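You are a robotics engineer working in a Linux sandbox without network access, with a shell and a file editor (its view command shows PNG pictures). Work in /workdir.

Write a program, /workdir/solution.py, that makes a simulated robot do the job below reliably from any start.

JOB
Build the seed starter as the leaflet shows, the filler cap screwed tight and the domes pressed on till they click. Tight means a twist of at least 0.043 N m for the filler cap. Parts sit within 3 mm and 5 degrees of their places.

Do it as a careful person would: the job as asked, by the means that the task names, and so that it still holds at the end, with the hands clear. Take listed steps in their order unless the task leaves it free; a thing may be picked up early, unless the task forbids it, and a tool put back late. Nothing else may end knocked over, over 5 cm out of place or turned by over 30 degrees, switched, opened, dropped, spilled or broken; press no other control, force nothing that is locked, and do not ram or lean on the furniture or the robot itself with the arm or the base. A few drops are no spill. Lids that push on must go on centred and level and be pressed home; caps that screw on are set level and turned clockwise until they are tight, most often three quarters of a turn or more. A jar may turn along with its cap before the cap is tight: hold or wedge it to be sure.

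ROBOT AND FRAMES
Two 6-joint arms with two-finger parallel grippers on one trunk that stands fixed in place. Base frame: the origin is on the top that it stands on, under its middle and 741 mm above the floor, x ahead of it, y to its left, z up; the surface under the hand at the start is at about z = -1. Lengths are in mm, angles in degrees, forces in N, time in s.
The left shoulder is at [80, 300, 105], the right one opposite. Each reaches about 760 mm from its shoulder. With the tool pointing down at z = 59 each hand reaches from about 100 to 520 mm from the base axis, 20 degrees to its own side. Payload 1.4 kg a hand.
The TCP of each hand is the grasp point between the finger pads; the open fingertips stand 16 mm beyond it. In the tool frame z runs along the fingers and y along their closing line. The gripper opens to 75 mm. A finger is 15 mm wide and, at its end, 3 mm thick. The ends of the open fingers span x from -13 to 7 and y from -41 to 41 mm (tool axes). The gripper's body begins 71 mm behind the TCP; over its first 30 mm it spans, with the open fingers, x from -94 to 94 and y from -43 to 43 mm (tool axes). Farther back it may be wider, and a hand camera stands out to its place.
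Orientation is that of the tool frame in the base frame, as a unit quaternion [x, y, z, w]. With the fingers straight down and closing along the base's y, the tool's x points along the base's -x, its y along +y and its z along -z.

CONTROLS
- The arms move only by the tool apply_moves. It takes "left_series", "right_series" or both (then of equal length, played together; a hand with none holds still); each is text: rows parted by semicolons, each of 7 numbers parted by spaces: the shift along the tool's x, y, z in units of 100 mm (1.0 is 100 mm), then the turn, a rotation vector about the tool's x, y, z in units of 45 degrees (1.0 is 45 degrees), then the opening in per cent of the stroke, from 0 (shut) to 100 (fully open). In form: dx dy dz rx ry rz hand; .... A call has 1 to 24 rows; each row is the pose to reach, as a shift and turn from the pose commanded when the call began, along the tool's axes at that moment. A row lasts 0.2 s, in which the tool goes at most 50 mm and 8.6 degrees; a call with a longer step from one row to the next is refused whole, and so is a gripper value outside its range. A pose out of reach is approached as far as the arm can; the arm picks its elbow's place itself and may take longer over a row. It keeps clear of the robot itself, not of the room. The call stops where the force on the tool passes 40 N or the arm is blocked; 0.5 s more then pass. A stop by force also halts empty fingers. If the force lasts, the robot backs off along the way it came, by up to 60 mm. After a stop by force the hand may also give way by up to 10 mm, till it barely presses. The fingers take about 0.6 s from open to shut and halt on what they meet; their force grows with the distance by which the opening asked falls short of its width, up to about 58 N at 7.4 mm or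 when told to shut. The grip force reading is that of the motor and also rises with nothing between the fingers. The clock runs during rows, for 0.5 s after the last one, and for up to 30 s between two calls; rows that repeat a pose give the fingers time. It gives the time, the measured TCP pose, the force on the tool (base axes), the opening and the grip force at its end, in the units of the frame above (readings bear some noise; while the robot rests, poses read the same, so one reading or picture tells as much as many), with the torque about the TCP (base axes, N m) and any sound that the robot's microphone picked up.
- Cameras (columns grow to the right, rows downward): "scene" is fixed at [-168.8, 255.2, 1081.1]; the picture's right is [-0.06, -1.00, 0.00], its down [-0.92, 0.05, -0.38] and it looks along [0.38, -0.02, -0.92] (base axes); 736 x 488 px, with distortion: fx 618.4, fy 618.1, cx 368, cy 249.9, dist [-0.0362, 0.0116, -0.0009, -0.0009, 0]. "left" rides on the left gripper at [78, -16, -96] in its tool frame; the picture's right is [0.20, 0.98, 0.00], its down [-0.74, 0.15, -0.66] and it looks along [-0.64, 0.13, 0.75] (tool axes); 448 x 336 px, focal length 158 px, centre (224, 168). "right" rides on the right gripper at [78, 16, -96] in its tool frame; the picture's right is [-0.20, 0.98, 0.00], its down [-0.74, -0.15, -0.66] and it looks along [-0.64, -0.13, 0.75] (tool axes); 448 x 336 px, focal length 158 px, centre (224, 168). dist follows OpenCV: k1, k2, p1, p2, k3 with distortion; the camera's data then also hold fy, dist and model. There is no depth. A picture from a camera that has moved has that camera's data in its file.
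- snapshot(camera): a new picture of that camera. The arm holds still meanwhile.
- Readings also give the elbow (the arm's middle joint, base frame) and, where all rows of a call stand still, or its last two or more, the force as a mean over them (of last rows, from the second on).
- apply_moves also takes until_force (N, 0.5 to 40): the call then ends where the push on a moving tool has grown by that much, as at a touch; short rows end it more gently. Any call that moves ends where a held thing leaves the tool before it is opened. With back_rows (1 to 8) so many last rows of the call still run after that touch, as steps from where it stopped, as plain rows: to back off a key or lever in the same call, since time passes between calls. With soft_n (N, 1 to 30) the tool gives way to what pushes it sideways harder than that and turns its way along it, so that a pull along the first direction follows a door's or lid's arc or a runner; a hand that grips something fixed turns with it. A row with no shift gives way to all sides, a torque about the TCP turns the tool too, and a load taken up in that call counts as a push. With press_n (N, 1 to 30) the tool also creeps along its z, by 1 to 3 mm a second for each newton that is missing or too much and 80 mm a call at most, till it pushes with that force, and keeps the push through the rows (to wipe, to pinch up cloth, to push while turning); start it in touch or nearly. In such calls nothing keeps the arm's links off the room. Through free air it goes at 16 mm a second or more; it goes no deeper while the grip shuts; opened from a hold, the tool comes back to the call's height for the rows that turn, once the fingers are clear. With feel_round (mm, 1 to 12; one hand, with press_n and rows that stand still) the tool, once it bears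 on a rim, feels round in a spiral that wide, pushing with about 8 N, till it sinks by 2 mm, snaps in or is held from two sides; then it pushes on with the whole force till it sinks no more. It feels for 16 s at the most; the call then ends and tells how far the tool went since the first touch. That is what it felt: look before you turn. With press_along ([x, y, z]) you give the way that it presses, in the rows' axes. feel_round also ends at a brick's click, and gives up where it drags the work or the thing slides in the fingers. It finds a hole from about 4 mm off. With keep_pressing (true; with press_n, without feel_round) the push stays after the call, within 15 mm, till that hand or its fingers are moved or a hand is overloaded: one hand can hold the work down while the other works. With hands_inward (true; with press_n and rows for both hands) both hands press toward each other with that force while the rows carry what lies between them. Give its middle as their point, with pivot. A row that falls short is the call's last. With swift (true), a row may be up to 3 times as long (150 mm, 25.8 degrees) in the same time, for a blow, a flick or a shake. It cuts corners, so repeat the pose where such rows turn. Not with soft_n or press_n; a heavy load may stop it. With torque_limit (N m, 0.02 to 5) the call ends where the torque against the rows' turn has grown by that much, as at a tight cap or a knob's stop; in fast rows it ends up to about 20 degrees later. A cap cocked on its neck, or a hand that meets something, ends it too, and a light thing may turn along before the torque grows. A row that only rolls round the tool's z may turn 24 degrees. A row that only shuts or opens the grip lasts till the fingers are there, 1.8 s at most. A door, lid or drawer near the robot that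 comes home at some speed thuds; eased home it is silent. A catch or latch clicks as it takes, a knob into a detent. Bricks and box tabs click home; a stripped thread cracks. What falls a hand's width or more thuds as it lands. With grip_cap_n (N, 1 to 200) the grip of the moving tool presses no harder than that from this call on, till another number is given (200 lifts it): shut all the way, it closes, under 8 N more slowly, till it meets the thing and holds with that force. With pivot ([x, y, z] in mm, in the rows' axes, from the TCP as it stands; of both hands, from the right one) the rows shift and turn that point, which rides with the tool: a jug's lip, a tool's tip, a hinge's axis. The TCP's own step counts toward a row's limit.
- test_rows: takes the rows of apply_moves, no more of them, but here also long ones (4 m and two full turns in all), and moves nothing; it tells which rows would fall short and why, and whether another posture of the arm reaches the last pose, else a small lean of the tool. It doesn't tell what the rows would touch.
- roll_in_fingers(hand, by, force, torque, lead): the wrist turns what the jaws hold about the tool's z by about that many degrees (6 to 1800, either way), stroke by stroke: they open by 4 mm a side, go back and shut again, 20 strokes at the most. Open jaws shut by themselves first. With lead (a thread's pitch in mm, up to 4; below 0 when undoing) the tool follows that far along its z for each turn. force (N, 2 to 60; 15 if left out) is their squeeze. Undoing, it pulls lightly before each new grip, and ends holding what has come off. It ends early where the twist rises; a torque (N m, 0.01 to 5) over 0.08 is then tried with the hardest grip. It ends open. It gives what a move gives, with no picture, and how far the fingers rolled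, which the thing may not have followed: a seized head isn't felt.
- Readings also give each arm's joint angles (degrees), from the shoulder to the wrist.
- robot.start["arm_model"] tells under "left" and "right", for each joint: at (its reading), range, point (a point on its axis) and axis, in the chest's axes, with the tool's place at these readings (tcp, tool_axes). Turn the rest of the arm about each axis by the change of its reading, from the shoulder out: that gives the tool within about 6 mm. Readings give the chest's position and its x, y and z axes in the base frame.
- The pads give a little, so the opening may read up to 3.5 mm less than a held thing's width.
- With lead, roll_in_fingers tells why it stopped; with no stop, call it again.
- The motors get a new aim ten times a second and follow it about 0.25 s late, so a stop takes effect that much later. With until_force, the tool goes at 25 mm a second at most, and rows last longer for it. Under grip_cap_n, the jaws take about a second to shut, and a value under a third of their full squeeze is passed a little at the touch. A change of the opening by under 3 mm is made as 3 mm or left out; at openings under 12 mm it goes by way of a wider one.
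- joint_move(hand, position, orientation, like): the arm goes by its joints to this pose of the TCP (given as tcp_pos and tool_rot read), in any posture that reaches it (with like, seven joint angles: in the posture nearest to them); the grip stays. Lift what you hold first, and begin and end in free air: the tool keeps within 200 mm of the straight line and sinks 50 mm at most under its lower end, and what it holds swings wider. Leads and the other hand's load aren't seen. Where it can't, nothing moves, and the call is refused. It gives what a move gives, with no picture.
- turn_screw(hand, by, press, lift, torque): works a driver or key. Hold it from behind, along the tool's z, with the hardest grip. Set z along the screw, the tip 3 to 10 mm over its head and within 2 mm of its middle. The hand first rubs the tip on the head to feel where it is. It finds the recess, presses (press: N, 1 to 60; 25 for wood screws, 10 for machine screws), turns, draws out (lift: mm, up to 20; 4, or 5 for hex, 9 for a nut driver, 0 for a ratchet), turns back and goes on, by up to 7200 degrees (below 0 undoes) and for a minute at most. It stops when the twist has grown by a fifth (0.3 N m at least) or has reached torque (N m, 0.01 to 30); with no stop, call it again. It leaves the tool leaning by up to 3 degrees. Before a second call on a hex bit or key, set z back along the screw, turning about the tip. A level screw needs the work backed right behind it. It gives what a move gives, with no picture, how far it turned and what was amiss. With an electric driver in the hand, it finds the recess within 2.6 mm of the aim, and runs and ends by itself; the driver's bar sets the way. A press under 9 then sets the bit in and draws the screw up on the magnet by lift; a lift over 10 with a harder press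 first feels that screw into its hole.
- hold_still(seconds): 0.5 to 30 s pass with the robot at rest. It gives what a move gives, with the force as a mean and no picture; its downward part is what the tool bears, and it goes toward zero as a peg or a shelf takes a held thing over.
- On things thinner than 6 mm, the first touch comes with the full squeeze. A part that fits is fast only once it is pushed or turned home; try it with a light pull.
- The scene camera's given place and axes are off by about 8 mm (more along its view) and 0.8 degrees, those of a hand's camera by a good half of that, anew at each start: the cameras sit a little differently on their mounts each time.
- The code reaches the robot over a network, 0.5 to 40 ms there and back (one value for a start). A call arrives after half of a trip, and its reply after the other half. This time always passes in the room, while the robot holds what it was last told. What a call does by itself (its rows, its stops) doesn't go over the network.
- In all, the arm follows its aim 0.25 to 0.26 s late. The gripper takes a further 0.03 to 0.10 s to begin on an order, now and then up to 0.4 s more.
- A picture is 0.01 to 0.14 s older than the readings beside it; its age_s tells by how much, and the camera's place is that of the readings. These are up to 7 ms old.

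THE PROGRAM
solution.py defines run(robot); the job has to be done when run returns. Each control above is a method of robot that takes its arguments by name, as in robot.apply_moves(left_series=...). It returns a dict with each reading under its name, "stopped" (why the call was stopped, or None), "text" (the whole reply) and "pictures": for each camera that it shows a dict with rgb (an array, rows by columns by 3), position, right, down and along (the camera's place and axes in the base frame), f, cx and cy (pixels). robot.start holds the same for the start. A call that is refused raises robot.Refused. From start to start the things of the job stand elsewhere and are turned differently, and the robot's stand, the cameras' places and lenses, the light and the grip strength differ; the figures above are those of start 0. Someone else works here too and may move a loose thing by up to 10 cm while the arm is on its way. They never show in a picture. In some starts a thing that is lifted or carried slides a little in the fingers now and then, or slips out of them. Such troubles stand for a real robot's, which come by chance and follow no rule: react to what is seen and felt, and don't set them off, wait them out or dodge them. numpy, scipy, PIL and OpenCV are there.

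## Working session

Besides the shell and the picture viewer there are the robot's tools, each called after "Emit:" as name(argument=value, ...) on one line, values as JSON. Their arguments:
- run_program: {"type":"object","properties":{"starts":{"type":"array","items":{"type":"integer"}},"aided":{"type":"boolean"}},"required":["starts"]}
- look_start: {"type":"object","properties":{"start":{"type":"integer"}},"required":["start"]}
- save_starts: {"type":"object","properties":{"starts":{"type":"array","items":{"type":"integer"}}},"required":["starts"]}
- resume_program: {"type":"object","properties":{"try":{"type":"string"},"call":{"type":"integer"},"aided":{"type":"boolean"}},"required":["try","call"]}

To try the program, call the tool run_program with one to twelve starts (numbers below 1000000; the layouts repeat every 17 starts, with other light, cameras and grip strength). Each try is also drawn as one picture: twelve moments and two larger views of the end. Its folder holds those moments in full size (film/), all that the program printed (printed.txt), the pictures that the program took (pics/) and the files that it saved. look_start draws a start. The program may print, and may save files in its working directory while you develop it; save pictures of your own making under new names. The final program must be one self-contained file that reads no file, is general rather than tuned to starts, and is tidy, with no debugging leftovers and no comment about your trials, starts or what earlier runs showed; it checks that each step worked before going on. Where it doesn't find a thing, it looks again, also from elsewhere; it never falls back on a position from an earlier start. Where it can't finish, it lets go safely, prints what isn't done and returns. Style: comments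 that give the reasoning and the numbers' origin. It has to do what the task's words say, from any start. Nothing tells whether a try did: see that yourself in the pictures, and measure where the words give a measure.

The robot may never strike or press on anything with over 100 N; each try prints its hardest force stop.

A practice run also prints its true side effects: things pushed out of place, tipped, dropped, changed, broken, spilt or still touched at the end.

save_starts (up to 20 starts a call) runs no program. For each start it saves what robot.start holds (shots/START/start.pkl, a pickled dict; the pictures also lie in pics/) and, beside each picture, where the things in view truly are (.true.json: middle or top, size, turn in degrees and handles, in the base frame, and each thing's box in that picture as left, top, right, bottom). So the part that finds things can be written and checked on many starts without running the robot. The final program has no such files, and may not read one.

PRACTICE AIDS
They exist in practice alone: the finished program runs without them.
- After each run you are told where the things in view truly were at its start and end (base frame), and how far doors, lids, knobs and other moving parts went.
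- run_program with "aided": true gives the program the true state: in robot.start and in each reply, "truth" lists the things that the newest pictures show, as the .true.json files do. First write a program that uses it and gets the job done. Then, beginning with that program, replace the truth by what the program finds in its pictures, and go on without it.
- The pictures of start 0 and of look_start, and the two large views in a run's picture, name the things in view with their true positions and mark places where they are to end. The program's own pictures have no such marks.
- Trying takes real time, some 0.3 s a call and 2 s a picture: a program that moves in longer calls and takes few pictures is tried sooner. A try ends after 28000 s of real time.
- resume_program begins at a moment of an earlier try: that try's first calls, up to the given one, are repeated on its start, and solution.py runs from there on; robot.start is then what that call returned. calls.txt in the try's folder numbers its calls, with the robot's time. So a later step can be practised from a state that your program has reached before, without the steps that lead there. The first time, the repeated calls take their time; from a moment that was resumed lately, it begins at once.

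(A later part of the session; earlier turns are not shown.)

```bash
cd /workdir && sed -n 1,360p src/d_see.py
```

```text
# ---------------------------------------------------------------- pictures

COLOUR_BINS = (48, 48, 10)


def colour_bins(rgb):
    """Histogram cell of each colour: two hue axes and a coarse brightness, as the exposure varies."""
    r, g, b = np.moveaxis(np.asarray(rgb, np.float32), -1, 0)
    total = r + g + b + 24
    cell = [((r - g) / total + 0.35) / 0.02, ((b - (r + g) / 2) / total + 0.5) / 0.022, np.log2(total / 24) / 0.5]
    return np.ravel_multi_index([c.astype(int) for c in cell], COLOUR_BINS, mode="clip")


class View:
    """One hand camera picture, ready for finding edges and colours in it."""

    def __init__(self, picture):
        self.rgb = np.ascontiguousarray(picture["rgb"], np.uint8)
        self.f = picture["f"]
        self.centre = np.array([picture["cx"], picture["cy"]]) - 0.5
        self.size = np.array(self.rgb.shape[1::-1])
        # Hue counts for more than brightness, so that shadows make weaker edges than parts do.
        ycc = cv2.cvtColor(self.rgb.astype(np.float32), cv2.COLOR_RGB2YCrCb) * np.float32([1, 1.5, 1.5])
        self.image = cv2.GaussianBlur(ycc, (0, 0), 0.6)
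        self.colours = colour_bins(cv2.GaussianBlur(self.rgb, (0, 0), 0.8))
        self.camera = self.hidden = self._edge_maps = None
        self.maps = {}  # how much each pixel looks like a thing, by that thing (mostly a palette) and by blur

    @property
    def eye(self):
        return self.camera[:3, 3]

    def likeness(self, thing, blur=0):
        if (thing, blur) not in self.maps:
            self.maps[thing, blur] = (cv2.GaussianBlur(self.likeness(thing), (0, 0), blur) if blur
                                      else thing.likeness(self.colours))
        return self.maps[thing, blur]

    def project(self, points):
        """Pixels and depths of world points."""
        Q = (points - self.camera[:3, 3]) @ self.camera[:3, :3]
        return Q[..., :2] / np.maximum(Q[..., 2:], 1e-3) * self.f + self.centre, Q[..., 2]

    def rays(self, pixels):
        return np.c_[(pixels - self.centre) / self.f, np.ones(len(pixels))] @ self.camera[:3, :3].T

    def index(self, pixels):
        cell = np.clip(pixels + 0.5, 0, self.size - 1).astype(int)
        return cell[..., 1], cell[..., 0]

    def shows(self, points):
        pixels, depth = self.project(points)
        return (depth > 15) & ~self.hidden[self.index(pixels)]

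    def across(self, edges):
        """For edge points: the pixel, the direction across the edge (outward on a
        silhouette), the pixels moved that way per mm of each axis, and a weight."""
        pixels, depth = self.project(edges[:, 0])
        along = (self.project(edges[:, 0] + 0.1 * edges[:, 1])[0] - pixels) * 10
        normal = unit(np.c_[along[:, 1], -along[:, 0]])
        slope = np.c_[normal * self.f, -(normal * (pixels - self.centre)).sum(1)] / depth[:, None]
        slope = slope @ self.camera[:3, :3].T
        side = np.where((slope * edges[:, 2]).sum(1) < 0, -1, 1)[:, None]
        return pixels, normal * side, slope * side, np.minimum(norm(along) * SPACING / 3, 1)

    def steps(self, pixels, normal, reach):
        """Where the picture changes across each edge point: offsets in pixels and strengths of 0 to 1."""
        s = np.arange(-reach - 1, reach + 1.1, 0.5)
        profile = 0
        for k in (-1, 0, 1):
            at = (pixels + k * normal[:, ::-1] * (-1, 1))[:, None] + s[:, None] * normal[:, None]
            profile = profile + cv2.remap(self.image, at.astype(np.float32), None, cv2.INTER_CUBIC,
                                          borderMode=cv2.BORDER_REPLICATE) / 3
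        change = norm(profile[:, 2:] - profile[:, :-2])
        a, b, c = change[:, :-2], change[:, 1:-1], change[:, 2:]
        peak = (b > a) & (b >= c)
        offsets = s[2:-2] + 0.25 * (a - c) / np.minimum(a - 2 * b + c, -1e-6) * peak
        # A step counts less if it is as faint as the grain, or the halo of a stronger one beside it.
        return offsets, peak * b * b / (b * b + 16) * b / (maximum_filter1d(b, 11, axis=1) + 1e-6)

    def edge_maps(self):
        """Edge strength for eight directions, sharp and blurred, less its mean in the surroundings."""
        if self._edge_maps is None:
            gx, gy = cv2.Sobel(self.image, cv2.CV_32F, 1, 0) / 8, cv2.Sobel(self.image, cv2.CV_32F, 0, 1) / 8
            slopes = [norm(gx * np.cos(a) + gy * np.sin(a)).astype(np.float32) for a in np.arange(8) * np.pi / 8]
            strong = [np.maximum(slopes[k] - 1.5 * slopes[(k + 4) % 8], 0) for k in range(8)]
            strong = [g / (g + 5) for g in strong]
            self._edge_maps = np.array([[gain * (cv2.GaussianBlur(g, (0, 0), blur) - 0.7 * cv2.GaussianBlur(g, (0, 0), 5))
                                         for g in strong] for blur, gain in ((0.7, 1.5), (2, 2.5))])
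        return self._edge_maps

    def judge(self, edges, owner, things, origin):
        """A function that tells how well shifts and turns about origin lay edge points on the picture's edges,
        with their owners' colours inside. For each it gives a sum of marks, and what that is to be divided by."""
        _, normal, _, weight = self.across(edges)
        direction = np.round(np.arctan2(normal[:, 1], normal[:, 0]) * 8 / np.pi).astype(int) % 8
        rim = norm(edges[:, 2]) > 0

        def marks(d, blur):
            turns = Rotation.from_rotvec(d[:, 3:]).as_matrix().transpose(0, 2, 1)
            at = self.project((edges[:, 0] - origin) @ turns + (origin + d[:, None, :3]))[0]
            maps = np.array([self.likeness(thing, blur) for thing in things])
            inside, outside = (maps[(owner, *self.index(at + s * (1 + blur) * normal))] for s in (-1, 1))
            fit = self.edge_maps()[(int(blur > 1), direction, *self.index(at))] * min(1, 2 / blur)
            fit = fit + np.where(rim, inside - 0.7 * outside, 0.25 * (inside + outside))
            counted = weight * ~self.hidden[self.index(at)]
            return np.array([(fit * counted).sum(1), 0.8 * counted.sum(1) + 0.2 * weight.sum() + 3])

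        return marks


def nearest_step(offsets, strengths, expected, width):
    """The step that best agrees with the expected offset, and how well."""
    merit = strengths * np.exp(-0.5 * ((offsets - expected[:, None]) / np.reshape(width, (-1, 1))) ** 2)
    best = np.arange(len(merit)), merit.argmax(1)
    return offsets[best], merit[best]


class Palette:
    """A part's colours under this start's light, learnt from the pictures."""

    def __init__(self, rough):
        self.polished = rough is None  # then it takes on the colours around it, which tell nothing
        guess = np.zeros(COLOUR_BINS)
        guess.flat[colour_bins(rough or (0, 0, 0))] = 30
        self.guess = gaussian_filter(guess, (2.2, 2.5, 1.3))
        self.own = np.zeros(COLOUR_BINS)
        self.other = np.zeros(COLOUR_BINS)

    @staticmethod
    def count(cells):
        return np.bincount(cells.ravel(), minlength=np.prod(COLOUR_BINS)).reshape(COLOUR_BINS).astype(float)

    def likeness(self, colours):
        """For each pixel, from 0 to 1, how much likelier its colour is on the part than off it."""
        if self.polished:
            return np.full(colours.shape, 0.5, np.float32)
        own = self.guess + gaussian_filter(self.own, (0.7, 0.7, 0.8))
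        other = gaussian_filter(self.other + self.count(colours[::6, ::6]), (0.7, 0.7, 0.8))
        own, other = own / own.sum(), other / other.sum()
        return (own / (own + 2 * other + 1e-5)).astype(np.float32).ravel()[colours]


# ---------------------------------------------------------------- what is where

def spread(shift, twist, pivot=(0, 0, 0), axes=np.eye(3)):
    """Covariance of a pose that may be off by shift (mm) and by twist (degrees) about the pivot."""
    lever = np.eye(6)
    lever[:3, 3:] = np.cross(np.eye(3), pivot)
    root = lever @ np.kron(np.eye(2), axes) * np.r_[shift * np.ones(3), np.radians(twist) * np.ones(3)]
    return root @ root.T


class Part:
    """A rigid thing, placed in the axes of what carries it: another part, the hand or (None) the room."""

    def __init__(self, name, kind, palette, parent, place, slot):
        self.name, self.kind, self.palette = name, kind, palette
        self.solids = SHAPES[kind]
        self.box = np.array([np.min([s.box[0] for s in self.solids], 0), np.max([s.box[1] for s in self.solids], 0)])
        points = np.vstack([s.edges[:, 0] for s in self.solids])
        self.points = points[np.unique((points // 9).astype(int), axis=0, return_index=True)[1]]
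        self.parent, self.place = parent, place
        self.slot = slice(slot, slot + 6)
        self.lost = False
        self.missed = 0  # pictures in a row that should have shown it and did not
        # From the last picture: how many of its edge points should show, and
        # the shares of them and of its area that look right.
        self.shown = self.edge_match = self.colour_match = 0.0

    @property
    def seen(self):
        return self.shown >= 10 and self.edge_match > 0.45 and self.colour_match > 0.35

    def chain(self):
        """The part and those that carry it."""
        return [self] + (self.parent.chain() if isinstance(self.parent, Part) else [])

    @property
    def in_hand(self):
        return self.chain()[-1].parent == HAND


HAND = "hand"
Sighting = namedtuple("Sighting", "parent place flat")  # flat: it rests on a level surface
SHAPE_DOUBT = 0.8  # mm; so a small part's seeming size tells next to nothing of its distance
NUDGE = spread((5, 5, 0.01), (0.01, 0.01, 2))  # what a careless touch does to a standing thing
# Places in the estimate: the camera on its mount; five rows of joint errors
# (zero, flex under the motor's torque, play, sag under the arm's weight, and a
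# rest that fades as the arm moves on); the stand's height and lean; the scale.
CAMERA, JOINT_ERRORS, STAND, SCALE = slice(0, 6), slice(6, 36), slice(36, 42), 42
FADING = slice(30, 36)


class World:
    """One Kalman estimate of the arm's errors and of every part's pose.

    The world's z = 0 is the board's top. Each picture is matched with the
    edges that the shapes should show in it, the fingers' included, so the
    camera, the fingers and the parts all come out in the same axes.
    """

    def __init__(self, arm):
        self.arm = arm
        self.random = np.random.default_rng(0)
        self.board = Part("board", "board", Palette((130, 90, 55)), None, pose(), SCALE + 1)
        self.parts = {"board": self.board}
        palettes = {}
        for name, kind, colour, spot in PACKING:
            self.parts[name] = Part(name, kind, palettes.setdefault(colour, Palette(colour)), self.board,
                                    pose(np.array(spot[:3]) * USUAL_SCALE, rz(spot[3])), SCALE + 1 + 6 * len(self.parts))
        big = np.array([1, 1, 1, 0, 0, 0.0])
        wrist = 1 - big
        self.errors = np.r_[np.zeros(12), -0.04 * big - 0.5 * wrist, -0.12, 0, 0, -0.04 * np.ones(3), np.zeros(18), USUAL_SCALE]
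        sigma = np.r_[4, 4, 4, np.radians([0.6] * 3), 0.01, 1.5, 1.5, 2.5, 2.5, 4, 0.03 * big + 0.25 * wrist,
                      0.07, 0.01, 0.01, 0.07 * np.ones(3), 0.03 * big + 0.3 * wrist, 0.07 * big + 0.12 * wrist,
                      0.01, 0.01, 8, np.radians([0.6, 0.6, 0.001]), 0.04]
        self.errors[STAND][2] = -6  # the board is 9 mm thick and the table a little below the base
        self.fading = sigma[FADING] ** 2
        self.doubt = np.diag(np.r_[sigma ** 2, np.ones(6 * len(self.parts))])
        self.moved = np.zeros(len(self.doubt))  # tentative changes, not yet weighed against the doubt
        for part in self.parts.values():
            self.put(part, part.parent, part.place, spread((1, 1, 0.1), (0.1, 0.1, 0.7)))
        self.last_q = arm.q.copy()
        self.view = None

    @property
    def scale(self):
        return self.errors[SCALE]

    def error_terms(self, q, lead):
        """What the five rows of joint errors are multiplied by, with the aims leading by lead."""
        weight = self.arm.gravity(q)
        motor = STIFFNESS * lead - weight
        return np.array([np.ones(6), motor, np.tanh(motor / [0.3, 0.3, 0.3, 0.1, 0.1, 0.1]), weight, np.ones(6)])

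    def joint_error(self, q, lead):
        return (self.errors[JOINT_ERRORS].reshape(5, 6) * self.error_terms(q, lead)).sum(0)

    def joints(self):
        """The true joint angles."""
        return self.arm.q + self.joint_error(self.arm.q, self.arm.aim - self.arm.q)

    def stand(self):
        foot = pose(self.arm.points[0])
        return nudged(foot, self.errors[STAND]) @ inv(foot)

    def tool(self):
        return self.stand() @ self.arm.tool(self.joints())

    def where(self, part):
        if part is None:
            return pose()
        return self.tool() if part == HAND else self.where(part.parent) @ part.place

    def spot(self, part, point):
        """The pose of a point of a part's shape."""
        return self.where(part) @ pose(np.array(point) * self.scale)

    def put(self, part, parent, place, doubt):
        """Take a part to be at this place of a (new) parent, forgetting what was known of it."""
        part.parent, part.place, part.lost, part.missed = parent, place, False, 0
        self.doubt[part.slot] = self.doubt[:, part.slot] = self.moved[part.slot] = 0
        self.doubt[part.slot, part.slot] = doubt

    def loosen(self, part, doubt):
        self.doubt[part.slot, part.slot] += doubt

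    def shift(self, d):
        grown = 1 + d[SCALE] / self.scale
        self.errors += d[:SCALE + 1]
        self.moved += d
        for part in self.parts.values():
            if isinstance(part.parent, Part):
                part.place = pose(part.place[:3, 3] * grown, part.place[:3, :3])
            part.place = nudged(part.place, d[part.slot])

    def layout(self):
        """The pose of each part whose place is known."""
        poses = {None: pose(), HAND: self.tool()}
        for part in sorted(self.parts.values(), key=lambda p: len(p.chain())):
            if not part.lost and part.parent in poses:
                poses[part] = poses[part.parent] @ part.place
        return {part: T for part, T in poses.items() if isinstance(part, Part)}

    def standing(self, without=()):
        return {part: T for part, T in self.layout().items() if not part.in_hand and part not in without}

    def gaps(self, points, parts):
        """How far points are from the table or the nearest of some parts; right up to 40 mm."""
        d = points[:, 2] - self.board.box[0, 2] * self.scale
        for part in parts:
            local = carry(inv(self.where(part)), points) / self.scale
            near = ((local > part.box[0] - 45) & (local < part.box[1] + 45)).all(1)
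            for solid in part.solids if near.any() else ():
                d[near] = np.minimum(d[near], solid.distance(local[near]) * self.scale)
        return d

    # ---- what a picture should show

    def aim_view(self):
        """Set the picture's camera pose, and mask the gripper and the picture's rim."""
        view, tool = self.view, self.tool()
        view.camera = tool @ nudged(MOUNT, self.errors[CAMERA])
        mask = np.ones(view.size[::-1], np.uint8)
        mask[2:-2, 2:-2] = 0
        for hull in finger_hulls(self.arm.gap) + [lattice((-90, -48, -150), (10, 48, -65), 200)]:
            cv2.fillConvexPoly(mask, cv2.convexHull(view.project(carry(tool, hull))[0].round().astype(np.int32)), 1)
        view.hidden = cv2.dilate(mask, np.ones((5, 5), np.uint8)) > 0

    def hits(self, rays, layout, eye=None):
        """For each part, how far along each ray from the eye (or the camera) it is met."""
        eye = self.view.eye if eye is None else eye
        found = np.full((max(len(layout), 1), len(rays)), np.inf)
        for k, (part, T) in enumerate(layout.items()):
            e, d = carry(inv(T), eye) / self.scale, rays @ T[:3, :3] / self.scale
            middle, reach = part.box.mean(0) - e, norm(part.box[1] - part.box[0]) / 2
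            near = norm(np.cross(unit(d), middle)) < reach
            if near.any():
                found[k, near] = np.min([s.first_hit(e, d[near]) for s in part.solids], 0)
        return found

    def outline(self, part, T, view):
        eye = carry(inv(T), view.eye) / self.scale
        edges = np.concatenate([s.outline(eye) for s in part.solids])
        if part.kind == "dome":  # smooth: only its silhouette makes an edge
            edges = edges[norm(edges[:, 2]) > 0]
        edges = edges @ T[:3, :3].T
        edges[:, 0] = edges[:, 0] * self.scale + T[:3, 3]
        return edges

    def finger_edges(self):
        tool = self.tool()
        edges = finger_outline(self.arm.gap) @ tool[:3, :3].T
        edges[:, 0] += tool[:3, 3]
        return edges

    def unhidden(self, points, layout, view):
        rays = points - view.eye
        return (1 - self.hits(rays, layout, view.eye).min(0)) * norm(rays) < 0.7

    def expected_edges(self, layout):
        """All edge points that should show, and the number of the part that each is on."""
        edges = [self.outline(part, T, self.view) for part, T in layout.items()]
        owner = np.repeat(np.arange(len(edges)), [len(e) for e in edges])
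        edges = np.concatenate(edges)
        keep = np.flatnonzero(self.view.shows(edges[:, 0]))
        keep = keep[self.unhidden(edges[keep, 0], layout, self.view)]
        fingers = self.finger_edges()
        fingers = fingers[self.unhidden(fingers[:, 0], layout, self.view)]
        return np.vstack([edges[keep], fingers]), np.r_[owner[keep], np.full(len(fingers), len(layout))]

    def leverage(self, part):
        """How a part (or the hand) seems to shift and turn before the camera with each number of the estimate."""
        origin = self.where(part)[:3, 3]

        def about(point, R=np.eye(3)):
            return np.block([[R, np.cross(R.T, origin - point).T], [0 * R, R]])

        tool, stand = self.tool(), self.stand()
```

```bash
cd /workdir && sed -n 361,700p src/d_see.py
```

```text
        H = np.zeros((6, len(self.doubt)))
        H[:, CAMERA] = -about(self.view.eye, tool[:3, :3])
        if part == HAND:
            return H
        if not part.in_hand:
            per_joint = -about(tool[:3, 3], stand[:3, :3]) @ self.arm.jacobian(self.joints())
            H[:, JOINT_ERRORS] = np.tile(per_joint, 5) * self.error_terms(self.arm.q, self.arm.aim - self.arm.q).ravel()
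            H[:, STAND] = -about(carry(stand, self.arm.points[0]))
        T = tool if part.in_hand else pose()
        for link in part.chain()[::-1]:
            H[:, link.slot] = about(carry(T, link.place[:3, 3]), T[:3, :3])
            H[:3, SCALE] += isinstance(link.parent, Part) * T[:3, :3] @ link.place[:3, 3] / self.scale
            T = T @ link.place
        return H

    def sensitivity(self, points, slope, owner, layout):
        """How many pixels each edge point moves across its edge with each number of the estimate, and
        with each part seeming stretched along its axes, as bevels, glare and blur make it seem."""
        J, stretch = np.zeros((len(points), len(self.doubt))), np.zeros((len(points), len(layout), 3))
        for k, (part, T) in enumerate([*layout.items(), (HAND, self.tool())]):
            rows = owner == k
            if not rows.any():
                continue
            arms = points[rows] - T[:3, 3]
            J[rows] = np.c_[slope[rows], np.cross(arms, slope[rows])] @ self.leverage(part)
            if part != HAND:
                J[rows, SCALE] += (slope[rows] * arms).sum(1) / self.scale
                outward = 2 * (arms @ T[:3, :3] / self.scale - part.box.mean(0)) / (part.box[1] - part.box[0])
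                stretch[rows, k] = slope[rows] @ T[:3, :3] * outward * SHAPE_DOUBT
        return J, stretch.reshape(len(points), -1)

    def believe(self, part, T):
        """Change the estimate, as little as it takes, so that the part shows where T shows now."""
        seen = inv(self.view.camera) @ T
        for _ in range(3):
            H = self.leverage(part)
            miss = offset(self.view.camera @ seen, self.where(part))
            self.shift(self.doubt @ H.T @ np.linalg.solve(H @ self.doubt @ H.T + spread(0.1, 0.05), miss))
            self.aim_view()

    # ---- learning from a picture

    def snap(self):
        """Take a picture; what may have changed since the last one becomes less certain."""
        picture = self.arm.robot.snapshot(camera="left")["pictures"]["left"]
        self.view = View(picture)
        keep = 0.9 * np.exp(-np.abs(self.arm.q - self.last_q).max() / 15)
        self.last_q = self.arm.q.copy()
        self.errors[FADING] *= keep
        self.doubt[FADING] *= keep
        self.doubt[:, FADING] *= keep
        self.doubt[FADING, FADING] += np.diag(self.fading * (1 - keep ** 2))
        self.doubt[CAMERA, CAMERA] += spread(0.03, 0.01)
        for part in self.parts.values():
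            self.loosen(part, spread((0.08, 0.03, 0.15), (0.03, 0.1, 0.05), -part.place[:3, 3]) if part.parent == HAND
                        else spread((0.15, 0.15, 0.02), (0.01, 0.01, 0.05)))
        self.aim_view()

    def match_colours(self, layout):
        """Rate how much of each part's area has its colour; returns the pixels' colours and owners."""
        view = self.view
        pixels = np.argwhere(~view.hidden[1::3, 1::3])[:, ::-1] * 3 + 1
        depth = self.hits(view.rays(pixels), layout)
        owner = np.where(np.isfinite(depth.min(0)), depth.argmin(0), -1)
        for k, part in enumerate(layout):
            area = pixels[owner == k]
            part.colour_match = view.likeness(part.palette)[view.index(area)].mean() if len(area) else 0.0
        return view.colours[view.index(pixels)], owner

    def absorb(self, widths=(2.0, 1.0), trust_colours=True, hand_only=False):
        """Fit the estimate to the picture's edges, looking for them in ever narrower bands."""
        view, layout, n = self.view, self.layout(), len(self.doubt)
        units = np.sqrt(np.diag(self.doubt))
        prior = block_diag(np.linalg.inv(self.doubt / np.outer(units, units)), np.eye(3 * len(layout)))
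        self.match_colours(layout)
        for width in widths:
            layout = self.layout()
            edges, owner = self.expected_edges(layout)
            pixels, normal, slope, weight = view.across(edges)
            offsets, strengths = view.steps(pixels, normal, int(2 * width + 2.5))
            J, stretch = self.sensitivity(edges[:, 0], slope, owner, layout)
            J = np.c_[J * units, stretch]
            shown = np.bincount(owner, weight, len(layout) + 1)
            # A part that is not where it was must not drag the rest along.
            usable = np.array([p.colour_match > 0.25 or p is self.board or not trust_colours for p in layout] + [True])
            usable[:-1] &= [p.in_hand or not hand_only for p in layout]
            d = np.zeros(len(prior))
            for narrowing in (1, 1, 0.85, 0.7, 0.7):
                found, merit = nearest_step(offsets, strengths, J @ d, width * narrowing)
                match = np.bincount(owner, merit * weight, len(shown)) / (shown + 1e-6)
                # Errors along one part's edges go together, so many points tell little more than a few dozen.
                trust = usable * np.clip((match - 0.25) / 0.25, 0, 1) / (0.25 * width ** 2 * (1 + shown / 40))
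                weighted = J.T * (merit * weight * trust[owner])
                information = prior + weighted @ J
                d = np.linalg.solve(information, weighted @ found - prior[:, :n] @ (self.moved / units))
            self.shift(d[:n] * units)
            self.aim_view()
        self.doubt = np.linalg.inv(information)[:n, :n] * np.outer(units, units)
        self.doubt = (self.doubt + self.doubt.T) / 2
        self.moved[:] = 0
        merit = nearest_step(offsets, strengths, J @ d, 1.0)[1]
        match = np.bincount(owner, merit * weight, len(shown)) / (shown + 1e-6)
        for part in self.parts.values():
            part.shown = 0.0
        for k, part in enumerate(layout):
            part.shown, part.edge_match = shown[k], match[k]
        self.learn_colours(trust_colours)
        for part in layout:
            absent = part.shown > 25 and part.edge_match < 0.45 and part.colour_match < 0.3
            part.missed = 0 if part.seen else part.missed + absent
        return (match[:-1] @ shown[:-1]) / (shown[:-1].sum() + 1e-6)

    def learn_colours(self, trust_colours):
        layout = self.layout()
        colours, owner = self.match_colours(layout)
        for palette in {part.palette for part in layout}:
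            mine = [(k, p) for k, p in enumerate(layout) if p.palette is palette]
            sure = [k for k, p in mine if p.shown > 12 and p.edge_match > 0.6
                    and (p.colour_match > 0.35 or not trust_colours or not palette.own.any())]
            palette.own += palette.count(colours[np.isin(owner, sure)])
            if sure:
                palette.other += palette.count(colours[~np.isin(owner, [k for k, _ in mine])])

    # ---- searching a picture

    def best_fit(self, judges, doubt, tries, blurs):
        """The shift and turn, within the doubt, that the judges of one or more pictures like best, after its
        score of up to about 1.5. Random draws are bred on ever sharper maps."""
        values, vectors = np.linalg.eigh(doubt)
        root = vectors * np.sqrt(np.maximum(values, 0))

        def score(draws, blur):
            total, count = sum(marks(draws @ root.T, blur) for marks in judges)
            return total / count - 0.002 * (draws ** 2).sum(1)

        draws = self.random.normal(size=(tries, 6))
        draws[0] = 0
        for k, blur in enumerate(blurs):
            scores = np.concatenate([score(some, blur) for some in np.array_split(draws, len(draws) // 200 + 1)])
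            best = draws[np.argsort(-scores)[:12]]
            a, b, c = best[self.random.integers(len(best), size=(3, 108))]
            draws = np.vstack([best, a + 0.8 * (b - c) * self.random.random((108, 1))
                               + self.random.normal(size=(108, 6)) * self.random.random((108, 1)) * 0.3 * 0.8 ** k])
        return scores.max(), root @ best[0]

    def moved_to(self, group, T):
        """The poses of a group of parts if the first were at T."""
        move = T @ inv(self.where(group[0]))
        return {part: move @ self.where(part) for part in group}

    def search(self, group, T, doubt, tries, blurs, views=()):
        """The pose near T, within the doubt (world axes), at which the first part of the group, and the
        others with it, best fit the views (or else the last picture). Returns the score and the pose."""
        layout, judges = {**self.layout(), **self.moved_to(group, T)}, []
        for view in views or [self.view]:
            edges = [self.outline(part, layout[part], view) for part in group]
            owner = np.repeat(np.arange(len(group)), [len(e) for e in edges])
            edges = np.concatenate(edges)
            pixels, depth = view.project(edges[:, 0])
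            keep = np.flatnonzero((depth > 15) & (np.abs(pixels - view.centre) < view.centre + 20).all(1))
            keep = keep[::len(keep) // (250 * min(len(group), 4)) + 1]
            keep = keep[self.unhidden(edges[keep, 0], layout, view)]
            if len(keep) >= 8:
                things = [part if (part, 0) in view.maps else part.palette for part in group]
                judges.append(view.judge(edges[keep], owner[keep], things, T[:3, 3]))
        if not judges:
            return 0.0, T
        score, d = self.best_fit(judges, doubt, tries, blurs)
        return score, nudged(T, d)

    def close_in(self, group, T, doubt, views=()):
        """Search from coarse to fine, with as many stages as the doubt calls for."""
        reach = min(100, norm(group[0].box[1] - group[0].box[0]) / 2)
        blur = np.sqrt(np.trace(doubt[:3, :3]) + reach ** 2 * np.trace(doubt[3:, 3:]))
        score = 0
        for wide, tries, blurs in ((15, 1500, (12, 12, 8, 8, 5, 3, 2)), (4, 300, (5, 3, 3, 2, 2, 1, 1)),
                                   (1.5, 150, (3, 2, 2, 1, 1, 1))):
            if blur > wide:
                score, T = self.search(group, T, doubt, tries, np.minimum(blurs, 1 + reach // 8), views)
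                doubt, blur = doubt * (wide / blur) ** 2, wide
        return score, T

    def find_fingers(self):
        """Place the camera roughly on its mount, by where the dark fingers show."""
        view, tool = self.view, self.tool()
        view.hidden = np.zeros_like(view.hidden)
        view.maps[HAND, 0] = 1 / (1 + (view.image[..., 0] / 70) ** 4)
        edges = self.finger_edges()
        judge = view.judge(edges, np.zeros(len(edges), int), [HAND], tool[:3, 3])
        d = self.best_fit([judge], spread(5, 0.5), 1500, (4, 3, 2, 2, 2, 1, 1, 1, 1))[1]
        self.errors[CAMERA] = offset(inv(nudged(tool, d)) @ view.camera, MOUNT)
        self.aim_view()

    def family(self, part):
        """The part and all that it carries."""
        return sorted((p for p in self.parts.values() if part in p.chain() and (p is part or not p.lost)),
                      key=lambda p: len(p.chain()))

    def realign(self, part, jump):
        """Line a part up with the picture, coarse to fine. Beyond its usual doubt, it may have jumped (a covariance
        in its carrier's axes). That needs clear proof: one edge laid on its neighbour can fit a little better, too."""
        group = [p for p in self.layout() if part in p.chain() and p is not self.board]
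        if sum(self.view.shows(self.outline(p, self.where(p), self.view)[:, 0]).sum() for p in group) < 30:
            return  # scraps at the picture's rim would fit anywhere
        start = self.where(group[0])
        H = self.leverage(group[0])
        usual = 2 * H @ self.doubt @ H.T
        stayed = self.search(group, start, usual, 1, (1,))[0]
        near, T_near = (0, start) if part.in_hand else self.close_in(group, start, usual)
        far, T_far = self.close_in(group, start, usual + H[:, part.slot] @ jump @ H[:, part.slot].T)
        if far > max(0.45, stayed + 0.2): note('realign', part.name, float(stayed), float(near), float(far), d6(offset(T_far, start)))  # dev
        proof = min(0.3, 0.35 * stayed) if part.in_hand else 0.3  # the bare mast never scores high
        if far > max(0.45, stayed + proof, near + 0.06):
            self.loosen(part, jump)
            self.believe(group[0], T_far)
        elif near > max(0.45, stayed + 0.06):
            self.believe(group[0], T_near)

    def look(self, *watched, first=False, hand_only=False):
        """Take a picture and bring the estimate up to date, allowing that the watched parts
        have been pushed and that the held one has slid. Returns the share of edges that fit."""
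        self.snap()
        if first:
            self.find_fingers()
        if not hand_only:
            self.realign(self.board, NUDGE)
        for part in self.layout():
            if part.parent == HAND:
                # Its weight or a push slides it up or down, or swings it about the line between the pads.
                slide = spread((0, 0, 4), 0, axes=self.tool()[:3, :3].T)
                self.realign(part, slide + spread((2, 0.2, 0.2), (0.3, 3, 0.5), -part.place[:3, 3]))
            elif part in watched and not hand_only:
                self.realign(part, NUDGE if part.parent is self.board else spread(1.5, 2))
        return self.absorb((3, 2, 1.4, 1), trust_colours=False) if first else self.absorb(hand_only=hand_only)

    # ---- finding a part that is not where it was

    def floor(self, point, layout):
        """The height of the surface under a point, and the part that it belongs to. The table counts as the board's."""
        depth = self.hits(-Z[None], layout, point)[:, 0]
        if np.isinf(depth.min()):
            return self.board.box[0, 2] * self.scale, self.board
        return point[2] - depth.min(), list(layout)[depth.argmin()]

    def resting(self, part, point, R):
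        """The pose of a part that is turned by R and rests on a level surface, with its middle over the point."""
        middle = R @ part.box.mean(0)
        return pose(point - self.scale * np.r_[middle[:2], (part.points @ R[2]).min(initial=0)], R)

    def stray_patches(self, part, layout):
        """Make the part a map of its own, with the known parts struck from its colour. Returns rays to its best patches."""
        view = self.view
        grid = np.moveaxis(np.mgrid[1:view.size[1]:3, 1:view.size[0]:3], 0, -1)[..., ::-1]
        rays = view.rays(grid.reshape(-1, 2))
        depth = self.hits(rays, layout)
        owner = np.where(np.isfinite(depth.min(0)), depth.argmin(0), len(layout)).reshape(grid.shape[:2])
        owner = cv2.resize(owner.astype(np.uint8), tuple(view.size), interpolation=cv2.INTER_NEAREST)
        stray = np.full(owner.shape, 0.3, np.float32) if part.palette.polished else view.likeness(part.palette).copy()
        for k, known in enumerate(layout):
            area = owner == k
            if part.palette.polished:
                stray[area] = 1 - view.likeness(known.palette)[area]
            elif known.palette is part.palette:
                stray[cv2.dilate(np.uint8(area), np.ones((5, 5), np.uint8)) > 0] = 0
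            elif known.kind not in ("board", "tank", "deck"):
                stray[area] *= 1 - view.likeness(known.palette)[area]
        # Only patches on or beside the board count.
        ground = carry(inv(layout[self.board]), view.eye + rays * view.eye[2] / np.maximum(-rays[:, 2:], 1e-3))
        near = (self.board.solids[0].distance(ground / self.scale) < 120).reshape(grid.shape[:2])
        patches = gaussian_filter((stray * ~view.hidden)[1::3, 1::3] * near, 1 + norm(part.box[1] - part.box[0]) / 60)
        found = []
        while len(found) < 4 and patches.max() > 0.2:
            pixel = grid.reshape(-1, 2)[patches.argmax()]
            found.append(view.rays(pixel[None])[0])
            patches[norm(grid - pixel) < 25] = 0
        view.maps.setdefault((part, 0), stray)
        return found

    def guesses_on(self, ray, part, layout):
        """The ways in which a part may rest with its middle near a ray: its carrier, pose, doubt and whether it is flat."""
        eye, size = self.view.eye, norm(part.box[1] - part.box[0])
        behind = eye + ray * min(self.hits(ray[None], layout).min(), 1000)
        level_ways = [np.eye(3)] + FALLEN.get(part.kind, [])
        for k, R in enumerate(level_ways + LEANING.get(part.kind, [])):
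            flat = k < len(level_ways)
            half = carry(self.resting(part, np.zeros(3), R), part.box.mean(0) * self.scale)[2]
            # Broad parts keep their heading roughly. The others may point anywhere, if they have a heading at all.
            toppled = 1 < tilt_of(R) < 179
            twist = 15 if size > 210 else 30 if toppled or SYMMETRY[part.kind] else 0
            headings = (0,) if twist < 30 else (0, 90, 180, 270) if toppled else (0, -60, 60)
            # It rests on what lies behind it in the picture, else on the board or the table.
            for level in (behind[2], 0, self.board.box[0, 2] * self.scale) if flat else (0,):
                middle = eye + ray * (level + half - eye[2]) / ray[2]
                height, parent = self.floor(middle, layout) if flat else (0, self.board)
                if abs(height - level) < 2:
                    for heading in headings:
                        T = self.resting(part, np.r_[middle[:2], height], rz(yaw_of(self.where(part)) + heading) @ R)
                        shift, lean = (0, 0) if flat else (6, 8)
                        yield parent, T, spread((size / 5, size / 5, shift), (lean, lean, twist), middle - T[:3, 3]), flat
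                    break

    def seek(self, part, likely=(), earlier=()):
        """Search the whole picture for a part: at the likely places (Sightings), and resting in any way wherever its
        colour shows. It has to fit the earlier views as well, which settles its depth and lean. Returns a Sighting or None."""
        group, views = self.family(part), [*earlier, self.view]
        layout = self.standing(group)
        rays = self.stray_patches(part, layout)

        def fitted(parent, T, doubt, flat):
            score, T = self.close_in(group, T, doubt, views)
            note('  guess', parent.name, int(tilt_of(T)), T[:3, 3], int(yaw_of(T)), flat, float(score)) if score > 0.5 else 0  # dev
            # The likelier ways win a tie. One view alone leaves a free pose much room to fit by chance.
            score -= (0.05 * (tilt_of(T) > 20) + 0.15 * (not flat)) / len(views)
            afloat = self.gaps(carry(T, part.points * self.scale), layout).min()
            return score - 0.02 * np.clip(afloat - 3, 0, 15), parent, T, flat

        found = [fitted(parent, self.where(parent) @ place, spread((4, 4, 0), (0, 0, 4)) if flat else spread(4, 4), flat)
                 for parent, place, flat in likely]
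        found += [fitted(*guess) for ray in rays for guess in self.guesses_on(ray, part, layout)]
        # The best few may fit better still if they are propped up by something.
        for _, parent, T, _ in sorted(found, key=first_item)[-4:]:
            for _ in range(2):
                found.append(fitted(parent, T, spread(6, 8, T[:3, :3] @ part.box.mean(0)), False))
                T = found[-1][2]
        # An empty hole has edges much like those of its part, so the colours have to be there as well.
        for _, parent, T, flat in sorted((guess for guess in found if guess[0] > 0.55), key=first_item, reverse=True):
            self.match_colours({**layout, **self.moved_to(group, T)})
            if max(member.colour_match for member in group) > 0.3:
                self.last_score = _, [self.search(group, T, np.eye(6), 1, (1,), [v])[0] for v in views]  # dev
                return Sighting(parent, inv(self.where(parent)) @ T, flat)
        return None
```

```bash
cd /workdir && cat src/e_move.py
```

```text
# ---------------------------------------------------------------- moving about

DOWN = np.diag([-1.0, 1, -1])
SHOULDER, ELBOW = 1, 2
TUCKED = (-15, 105, 70, 90)  # the four middle joints with the hand drawn in and raised
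# From small steps of each joint in free air: the least that it moves once it
# slips, and the scatter of where it then stops (degrees).
LEAST_STEP = np.array([0.3, 0.35, 0.7, 0.2, 0.2, 0.3])
SCATTER = np.array([0.12, 0.2, 0.25, 0.12, 0.08, 0.15])


def hand_pose(point, heading=0, tilt=0):
    """A tool pose in a part's axes. At heading 0 the fingers close along x and the
    camera is in front; tilt swings the fingertips from straight down toward the back."""
    return pose(point, rz(90 + heading) @ ry(-tilt) @ DOWN)


def eased(n):
    """n fractions of a way, setting off and arriving gently."""
    return (1 - np.cos(np.pi * np.arange(1, n + 1) / n)) / 2


class Mover:
    """Moves the hand in the world's axes. Joint angles here are the true ones, not the readings."""

    def __init__(self, robot):
        self.arm = Arm(robot)
        self.world = World(self.arm)

    @property
    def held(self):
        return next((part for part in self.world.parts.values() if part.parent == HAND), None)

    def solve(self, T, seed=None):
        return self.arm.solve(inv(self.world.stand()) @ T, seed)

    def room(self, q):
        return -np.inf if q is None else self.arm.room(q - self.world.joint_error(q, 0))

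    def reach(self, T, seed=None, strict=True):
        """Joint angles for a pose. High up the wrist cannot point straight down, so it may lean outward there."""
        side = unit(np.cross(T[:3, 3] - self.arm.points[0], Z))
        lean = 0
        while lean < 20 and (q := self.solve(nudged(T, np.r_[0, 0, 0, side * np.radians(lean)]), seed)) is not None:
            if self.room(q) > 1.8:
                return q
            lean += max(0.2, 0.6 * (2 - self.room(q)))
        if strict:
            raise Trouble("the pose is out of reach")
        return None

    def extent(self):
        """Points all over the hand and what it holds, in tool axes."""
        points = hand_points(self.arm.gap)
        if self.held:
            points = np.vstack([points, carry(self.held.place, self.held.points * self.world.scale)])
        return points

    def clearance(self, tools, points, ignore=()):
        """For each tool pose, how far its points are from everything that stands about."""
        world = self.world
        P = np.concatenate([carry(T, points) for T in tools])
        on_board = carry(inv(world.where(world.board)), P)
        # The leaflet leans back behind the board. The robot's camera pole is wider at its foot, as wide as the arm's.
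        leaflet = np.maximum(0.89 * (112 * world.scale + 0.51 * on_board[:, 2] - on_board[:, 1]), on_board[:, 2] - 280)
        pole = norm(P[:, :2])
        feet = np.minimum(pole - 70, norm(P[:, :2] - self.arm.points[0, :2]) - 45)
        # A part that is lost may well be near where it was.
        kit = world.gaps(P, [part for part in world.parts.values() if not part.in_hand and part not in ignore])
        d = np.min([kit, leaflet, pole - 30, np.maximum(feet, P[:, 2] - 110)], 0)
        return np.minimum(d.reshape(len(tools), -1).min(1), 40)

    def aim_for(self, q, way):
        lead = self.arm.lag(q, way)
        return q - self.world.joint_error(q, lead) + lead

    def follow(self, path, free=True, rest=2, **options):
        """Go through joint angles, one a row. A joint that need not move keeps its aim, and so stays stuck."""
        arm = self.arm
        if not arm.aim_known:
            arm.retake(arm.q)
        before, at, aim, aims = arm.q, self.world.joints(), arm.aim, []
        run = np.zeros(6)  # how far each joint has gone since it last turned back
        for q in path:
            step = np.where(np.abs(q - at) > 0.02, q - at, 0)
            run, at = np.where(step * run < 0, 0, run) + step, at + step
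            aim = np.where(step != 0, self.aim_for(at, np.sign(run)), aim)
            aims.append(aim)
        arm.send(aims + [aim] * rest, **options)
        if free:
            arm.learn_lag(before, np.sign(run) * (np.abs(run) > 1.3 * LEAST_STEP))

    def glide(self, goal, step=6.0, free=True):
        """Move the tool in a straight line, by about step mm a row."""
        start, q = self.world.tool(), self.world.joints()
        d = offset(goal, start)
        path = []
        for t in eased(3 + int(max(norm(d[:3]), 200 * norm(d[3:])) / step)):
            q = self.reach(nudged(start, t * d), q)
            path.append(q)
        self.follow(path, free)

    def lifted(self, q, degrees, joint):
        """Joint angles with the hand raised by one joint or, with none given, straight up by 5 mm a degree."""
        if joint is not None or not degrees:
            return q - degrees * (np.arange(6) == joint)
        higher = self.reach(raised(self.world.stand() @ self.arm.tool(q), 5 * degrees), q, strict=False)
        return q if higher is None else higher

    def route(self, q0, q1, margin):
        """The straight way in the joints, with the hand raised wherever something is near. None if that fails.
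        The shoulder alone raises it highest, but also swings it outward, so other ways are tried next."""
        stand, points = self.world.stand(), self.extent()

        def clear(angles):
            # Height counts as well, since something may have been put in the way unseen.
            tools = [stand @ self.arm.tool(q) for q in angles]
            return np.c_[self.clearance(tools, points), [carry(T, points)[:, 2].min() / 3 for T in tools]]

        n = 3 + int(np.abs((q1 - q0) / [2.5, 2.5, 2.5, 4, 4, 6]).max())
        line = np.linspace(q0, q1, n)
        unraised = clear(line)
        ramp = 4 * np.arange(n)[:, None]
        need = np.minimum(margin, np.minimum(unraised[0] + ramp, unraised[-1] + ramp[::-1]))
        least = need - np.clip(need / 2, 1, 8)
        for joint in (SHOULDER, None, ELBOW):
            lift, have = np.zeros(n), unraised.copy()
            while (low := np.flatnonzero((have < need).any(1))).size and lift.max() < 50:
                lift[low] += 2
                have[low] = clear([self.lifted(line[i], lift[i], joint) for i in low])
            # One smooth arch over all the humps, with a leg up to it and a leg down from it.
            for _ in range(n * n):
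                lift[1:-1] = np.maximum(lift[1:-1], (lift[:-2] + lift[2:]) / 2)
            stops = [(0, up) for up in np.arange(0, lift[1] + 0.1, 2)] + list(enumerate(lift))[1:-1]
            stops += [(n - 1, up) for up in np.arange(0, lift[-2] + 0.1, 2)[::-1]]
            path = np.array([self.lifted(line[i], up, joint) for i, up in stops])
            if (clear(path) > least[[i for i, _ in stops]]).all() and min(map(self.room, path[1:])) > 0:
                note('route by', joint) if joint != SHOULDER else 0  # dev
                return path
        return None

    def travel(self, goal, margin=22):
        """Take the hand to a pose in free air, round whatever is in the way."""
        q0, q1 = self.world.joints(), self.reach(goal)
        path = self.route(q0, q1, margin)
        if path is None:
            note('route tucked')  # dev
            # Drawn in and raised, the hand passes in front of the tallest things.
            stops = [q0, *(np.r_[q[0], TUCKED, q[5]] for q in (q0, q1)), q1]
            legs = [self.route(a, b, margin) for a, b in zip(stops, stops[1:])]
            if any(leg is None for leg in legs):
                raise Trouble("there is no free way")
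            path = np.vstack(legs)
        far = np.r_[0, np.cumsum(norm(np.diff(path, axis=0) / [5, 5, 5, 6, 6, 6]) + 1e-6)]
        at = eased(3 + int(far[-1] * 1.1)) * far[-1]
        self.follow(np.array([np.interp(at, far, angles) for angles in path.T]).T)

    def settle(self, goal, point=(0, 0, 0), across=1.0, height=1.5, degrees=1.5, tries=8, short=0):
        """Bring a point of the tool to where it is at the goal, using as few joints as will do:
        each one that moves adds its scatter. Returns whether it got within the tolerances.
        With short, it stops so much higher, on the arc along which a dip reaches the goal."""
        scaled = np.diag(1 / np.r_[across, across, height, np.radians(degrees) * np.ones(3)])
        if short:
            arc = self.arm.jacobian(self.world.joints(), point)[:, 1]
            scaled[:2, 2] = -arc[:2] / arc[2] / across
            goal = nudged(goal @ pose(point), short * arc / arc[2]) @ inv(pose(point))
        for left in range(tries, -1, -1):
            miss = scaled @ offset(goal @ pose(point), self.world.tool() @ pose(point))
            if np.abs(miss).max() < 1 or not left:
                return np.abs(miss).max() < 1
            q = self.world.joints()
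            J = scaled @ self.arm.jacobian(q, point)
            options = []
            for chosen in np.indices([2] * 6).reshape(6, -1).T[1:]:
                step = np.linalg.lstsq(J * chosen, miss, rcond=None)[0] * chosen
                remains = (miss - J @ step) ** 2 + (J * J) @ (chosen * SCATTER ** 2)
                options.append(((remains ** 2).sum(), step))
            step = min(options, key=first_item)[1]
            # A step too small to break a joint loose is taken with a run-up.
            run_up = np.sign(step) * 1.7 * LEAST_STEP * (np.abs(step) < 1.3 * LEAST_STEP)
            self.follow([q - run_up] * (3 if run_up.any() else 0) + [q + step])
            if np.abs(q + step - self.world.joints()).max() > 1.3:
                return False  # something is in the way

    def steps_for(self, shift, point, joints):
        """Steps of some joints that shift a point of the tool along as many world axes ({axis: mm}).
        The other joints stay stuck, so they add no scatter."""
        step = np.zeros(6)
        J = self.arm.jacobian(self.world.joints(), point)
        step[joints] = np.linalg.solve(J[np.ix_(list(shift), joints)], list(shift.values()))
        return step

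    def dip(self, mm, point):
        """Lower a point of the tool by the shoulder alone."""
        q, step = self.world.joints(), self.steps_for({2: -mm}, point, [SHOULDER])
        self.follow([q + t * step for t in eased(5)], free=False)

    def push(self, force, point=(0, 0, 0), slide=(0, 0, 0), rows=4):
        """Lean on what the tool touches with a force (N, world axes) through a point of the tool, sliding
        by so many mm. Each joint's spring is wound up by its share, so the hand is not driven elsewhere."""
        q, step = self.world.joints(), self.steps_for(dict(enumerate(slide)), point, [0, 1, 3])
        wound = np.degrees(self.arm.jacobian(q, point)[:3].T) @ force / 1000 / STIFFNESS
        lead = wound + self.arm.lag(q, np.where(step != 0, np.sign(step), np.clip(wound / 0.5, -1, 1)))
        aim = q + step - self.world.joint_error(q, lead) + lead
        self.arm.send([self.arm.aim + t * (aim - self.arm.aim) for t in [*eased(rows), 1]])

    def relax(self):
        self.push(np.zeros(3), rows=2)

    def fingers(self, opening, **options):
        self.arm.opening = np.clip(opening, 0, STROKE)
        self.arm.send([self.arm.aim] * 3, **options)
```

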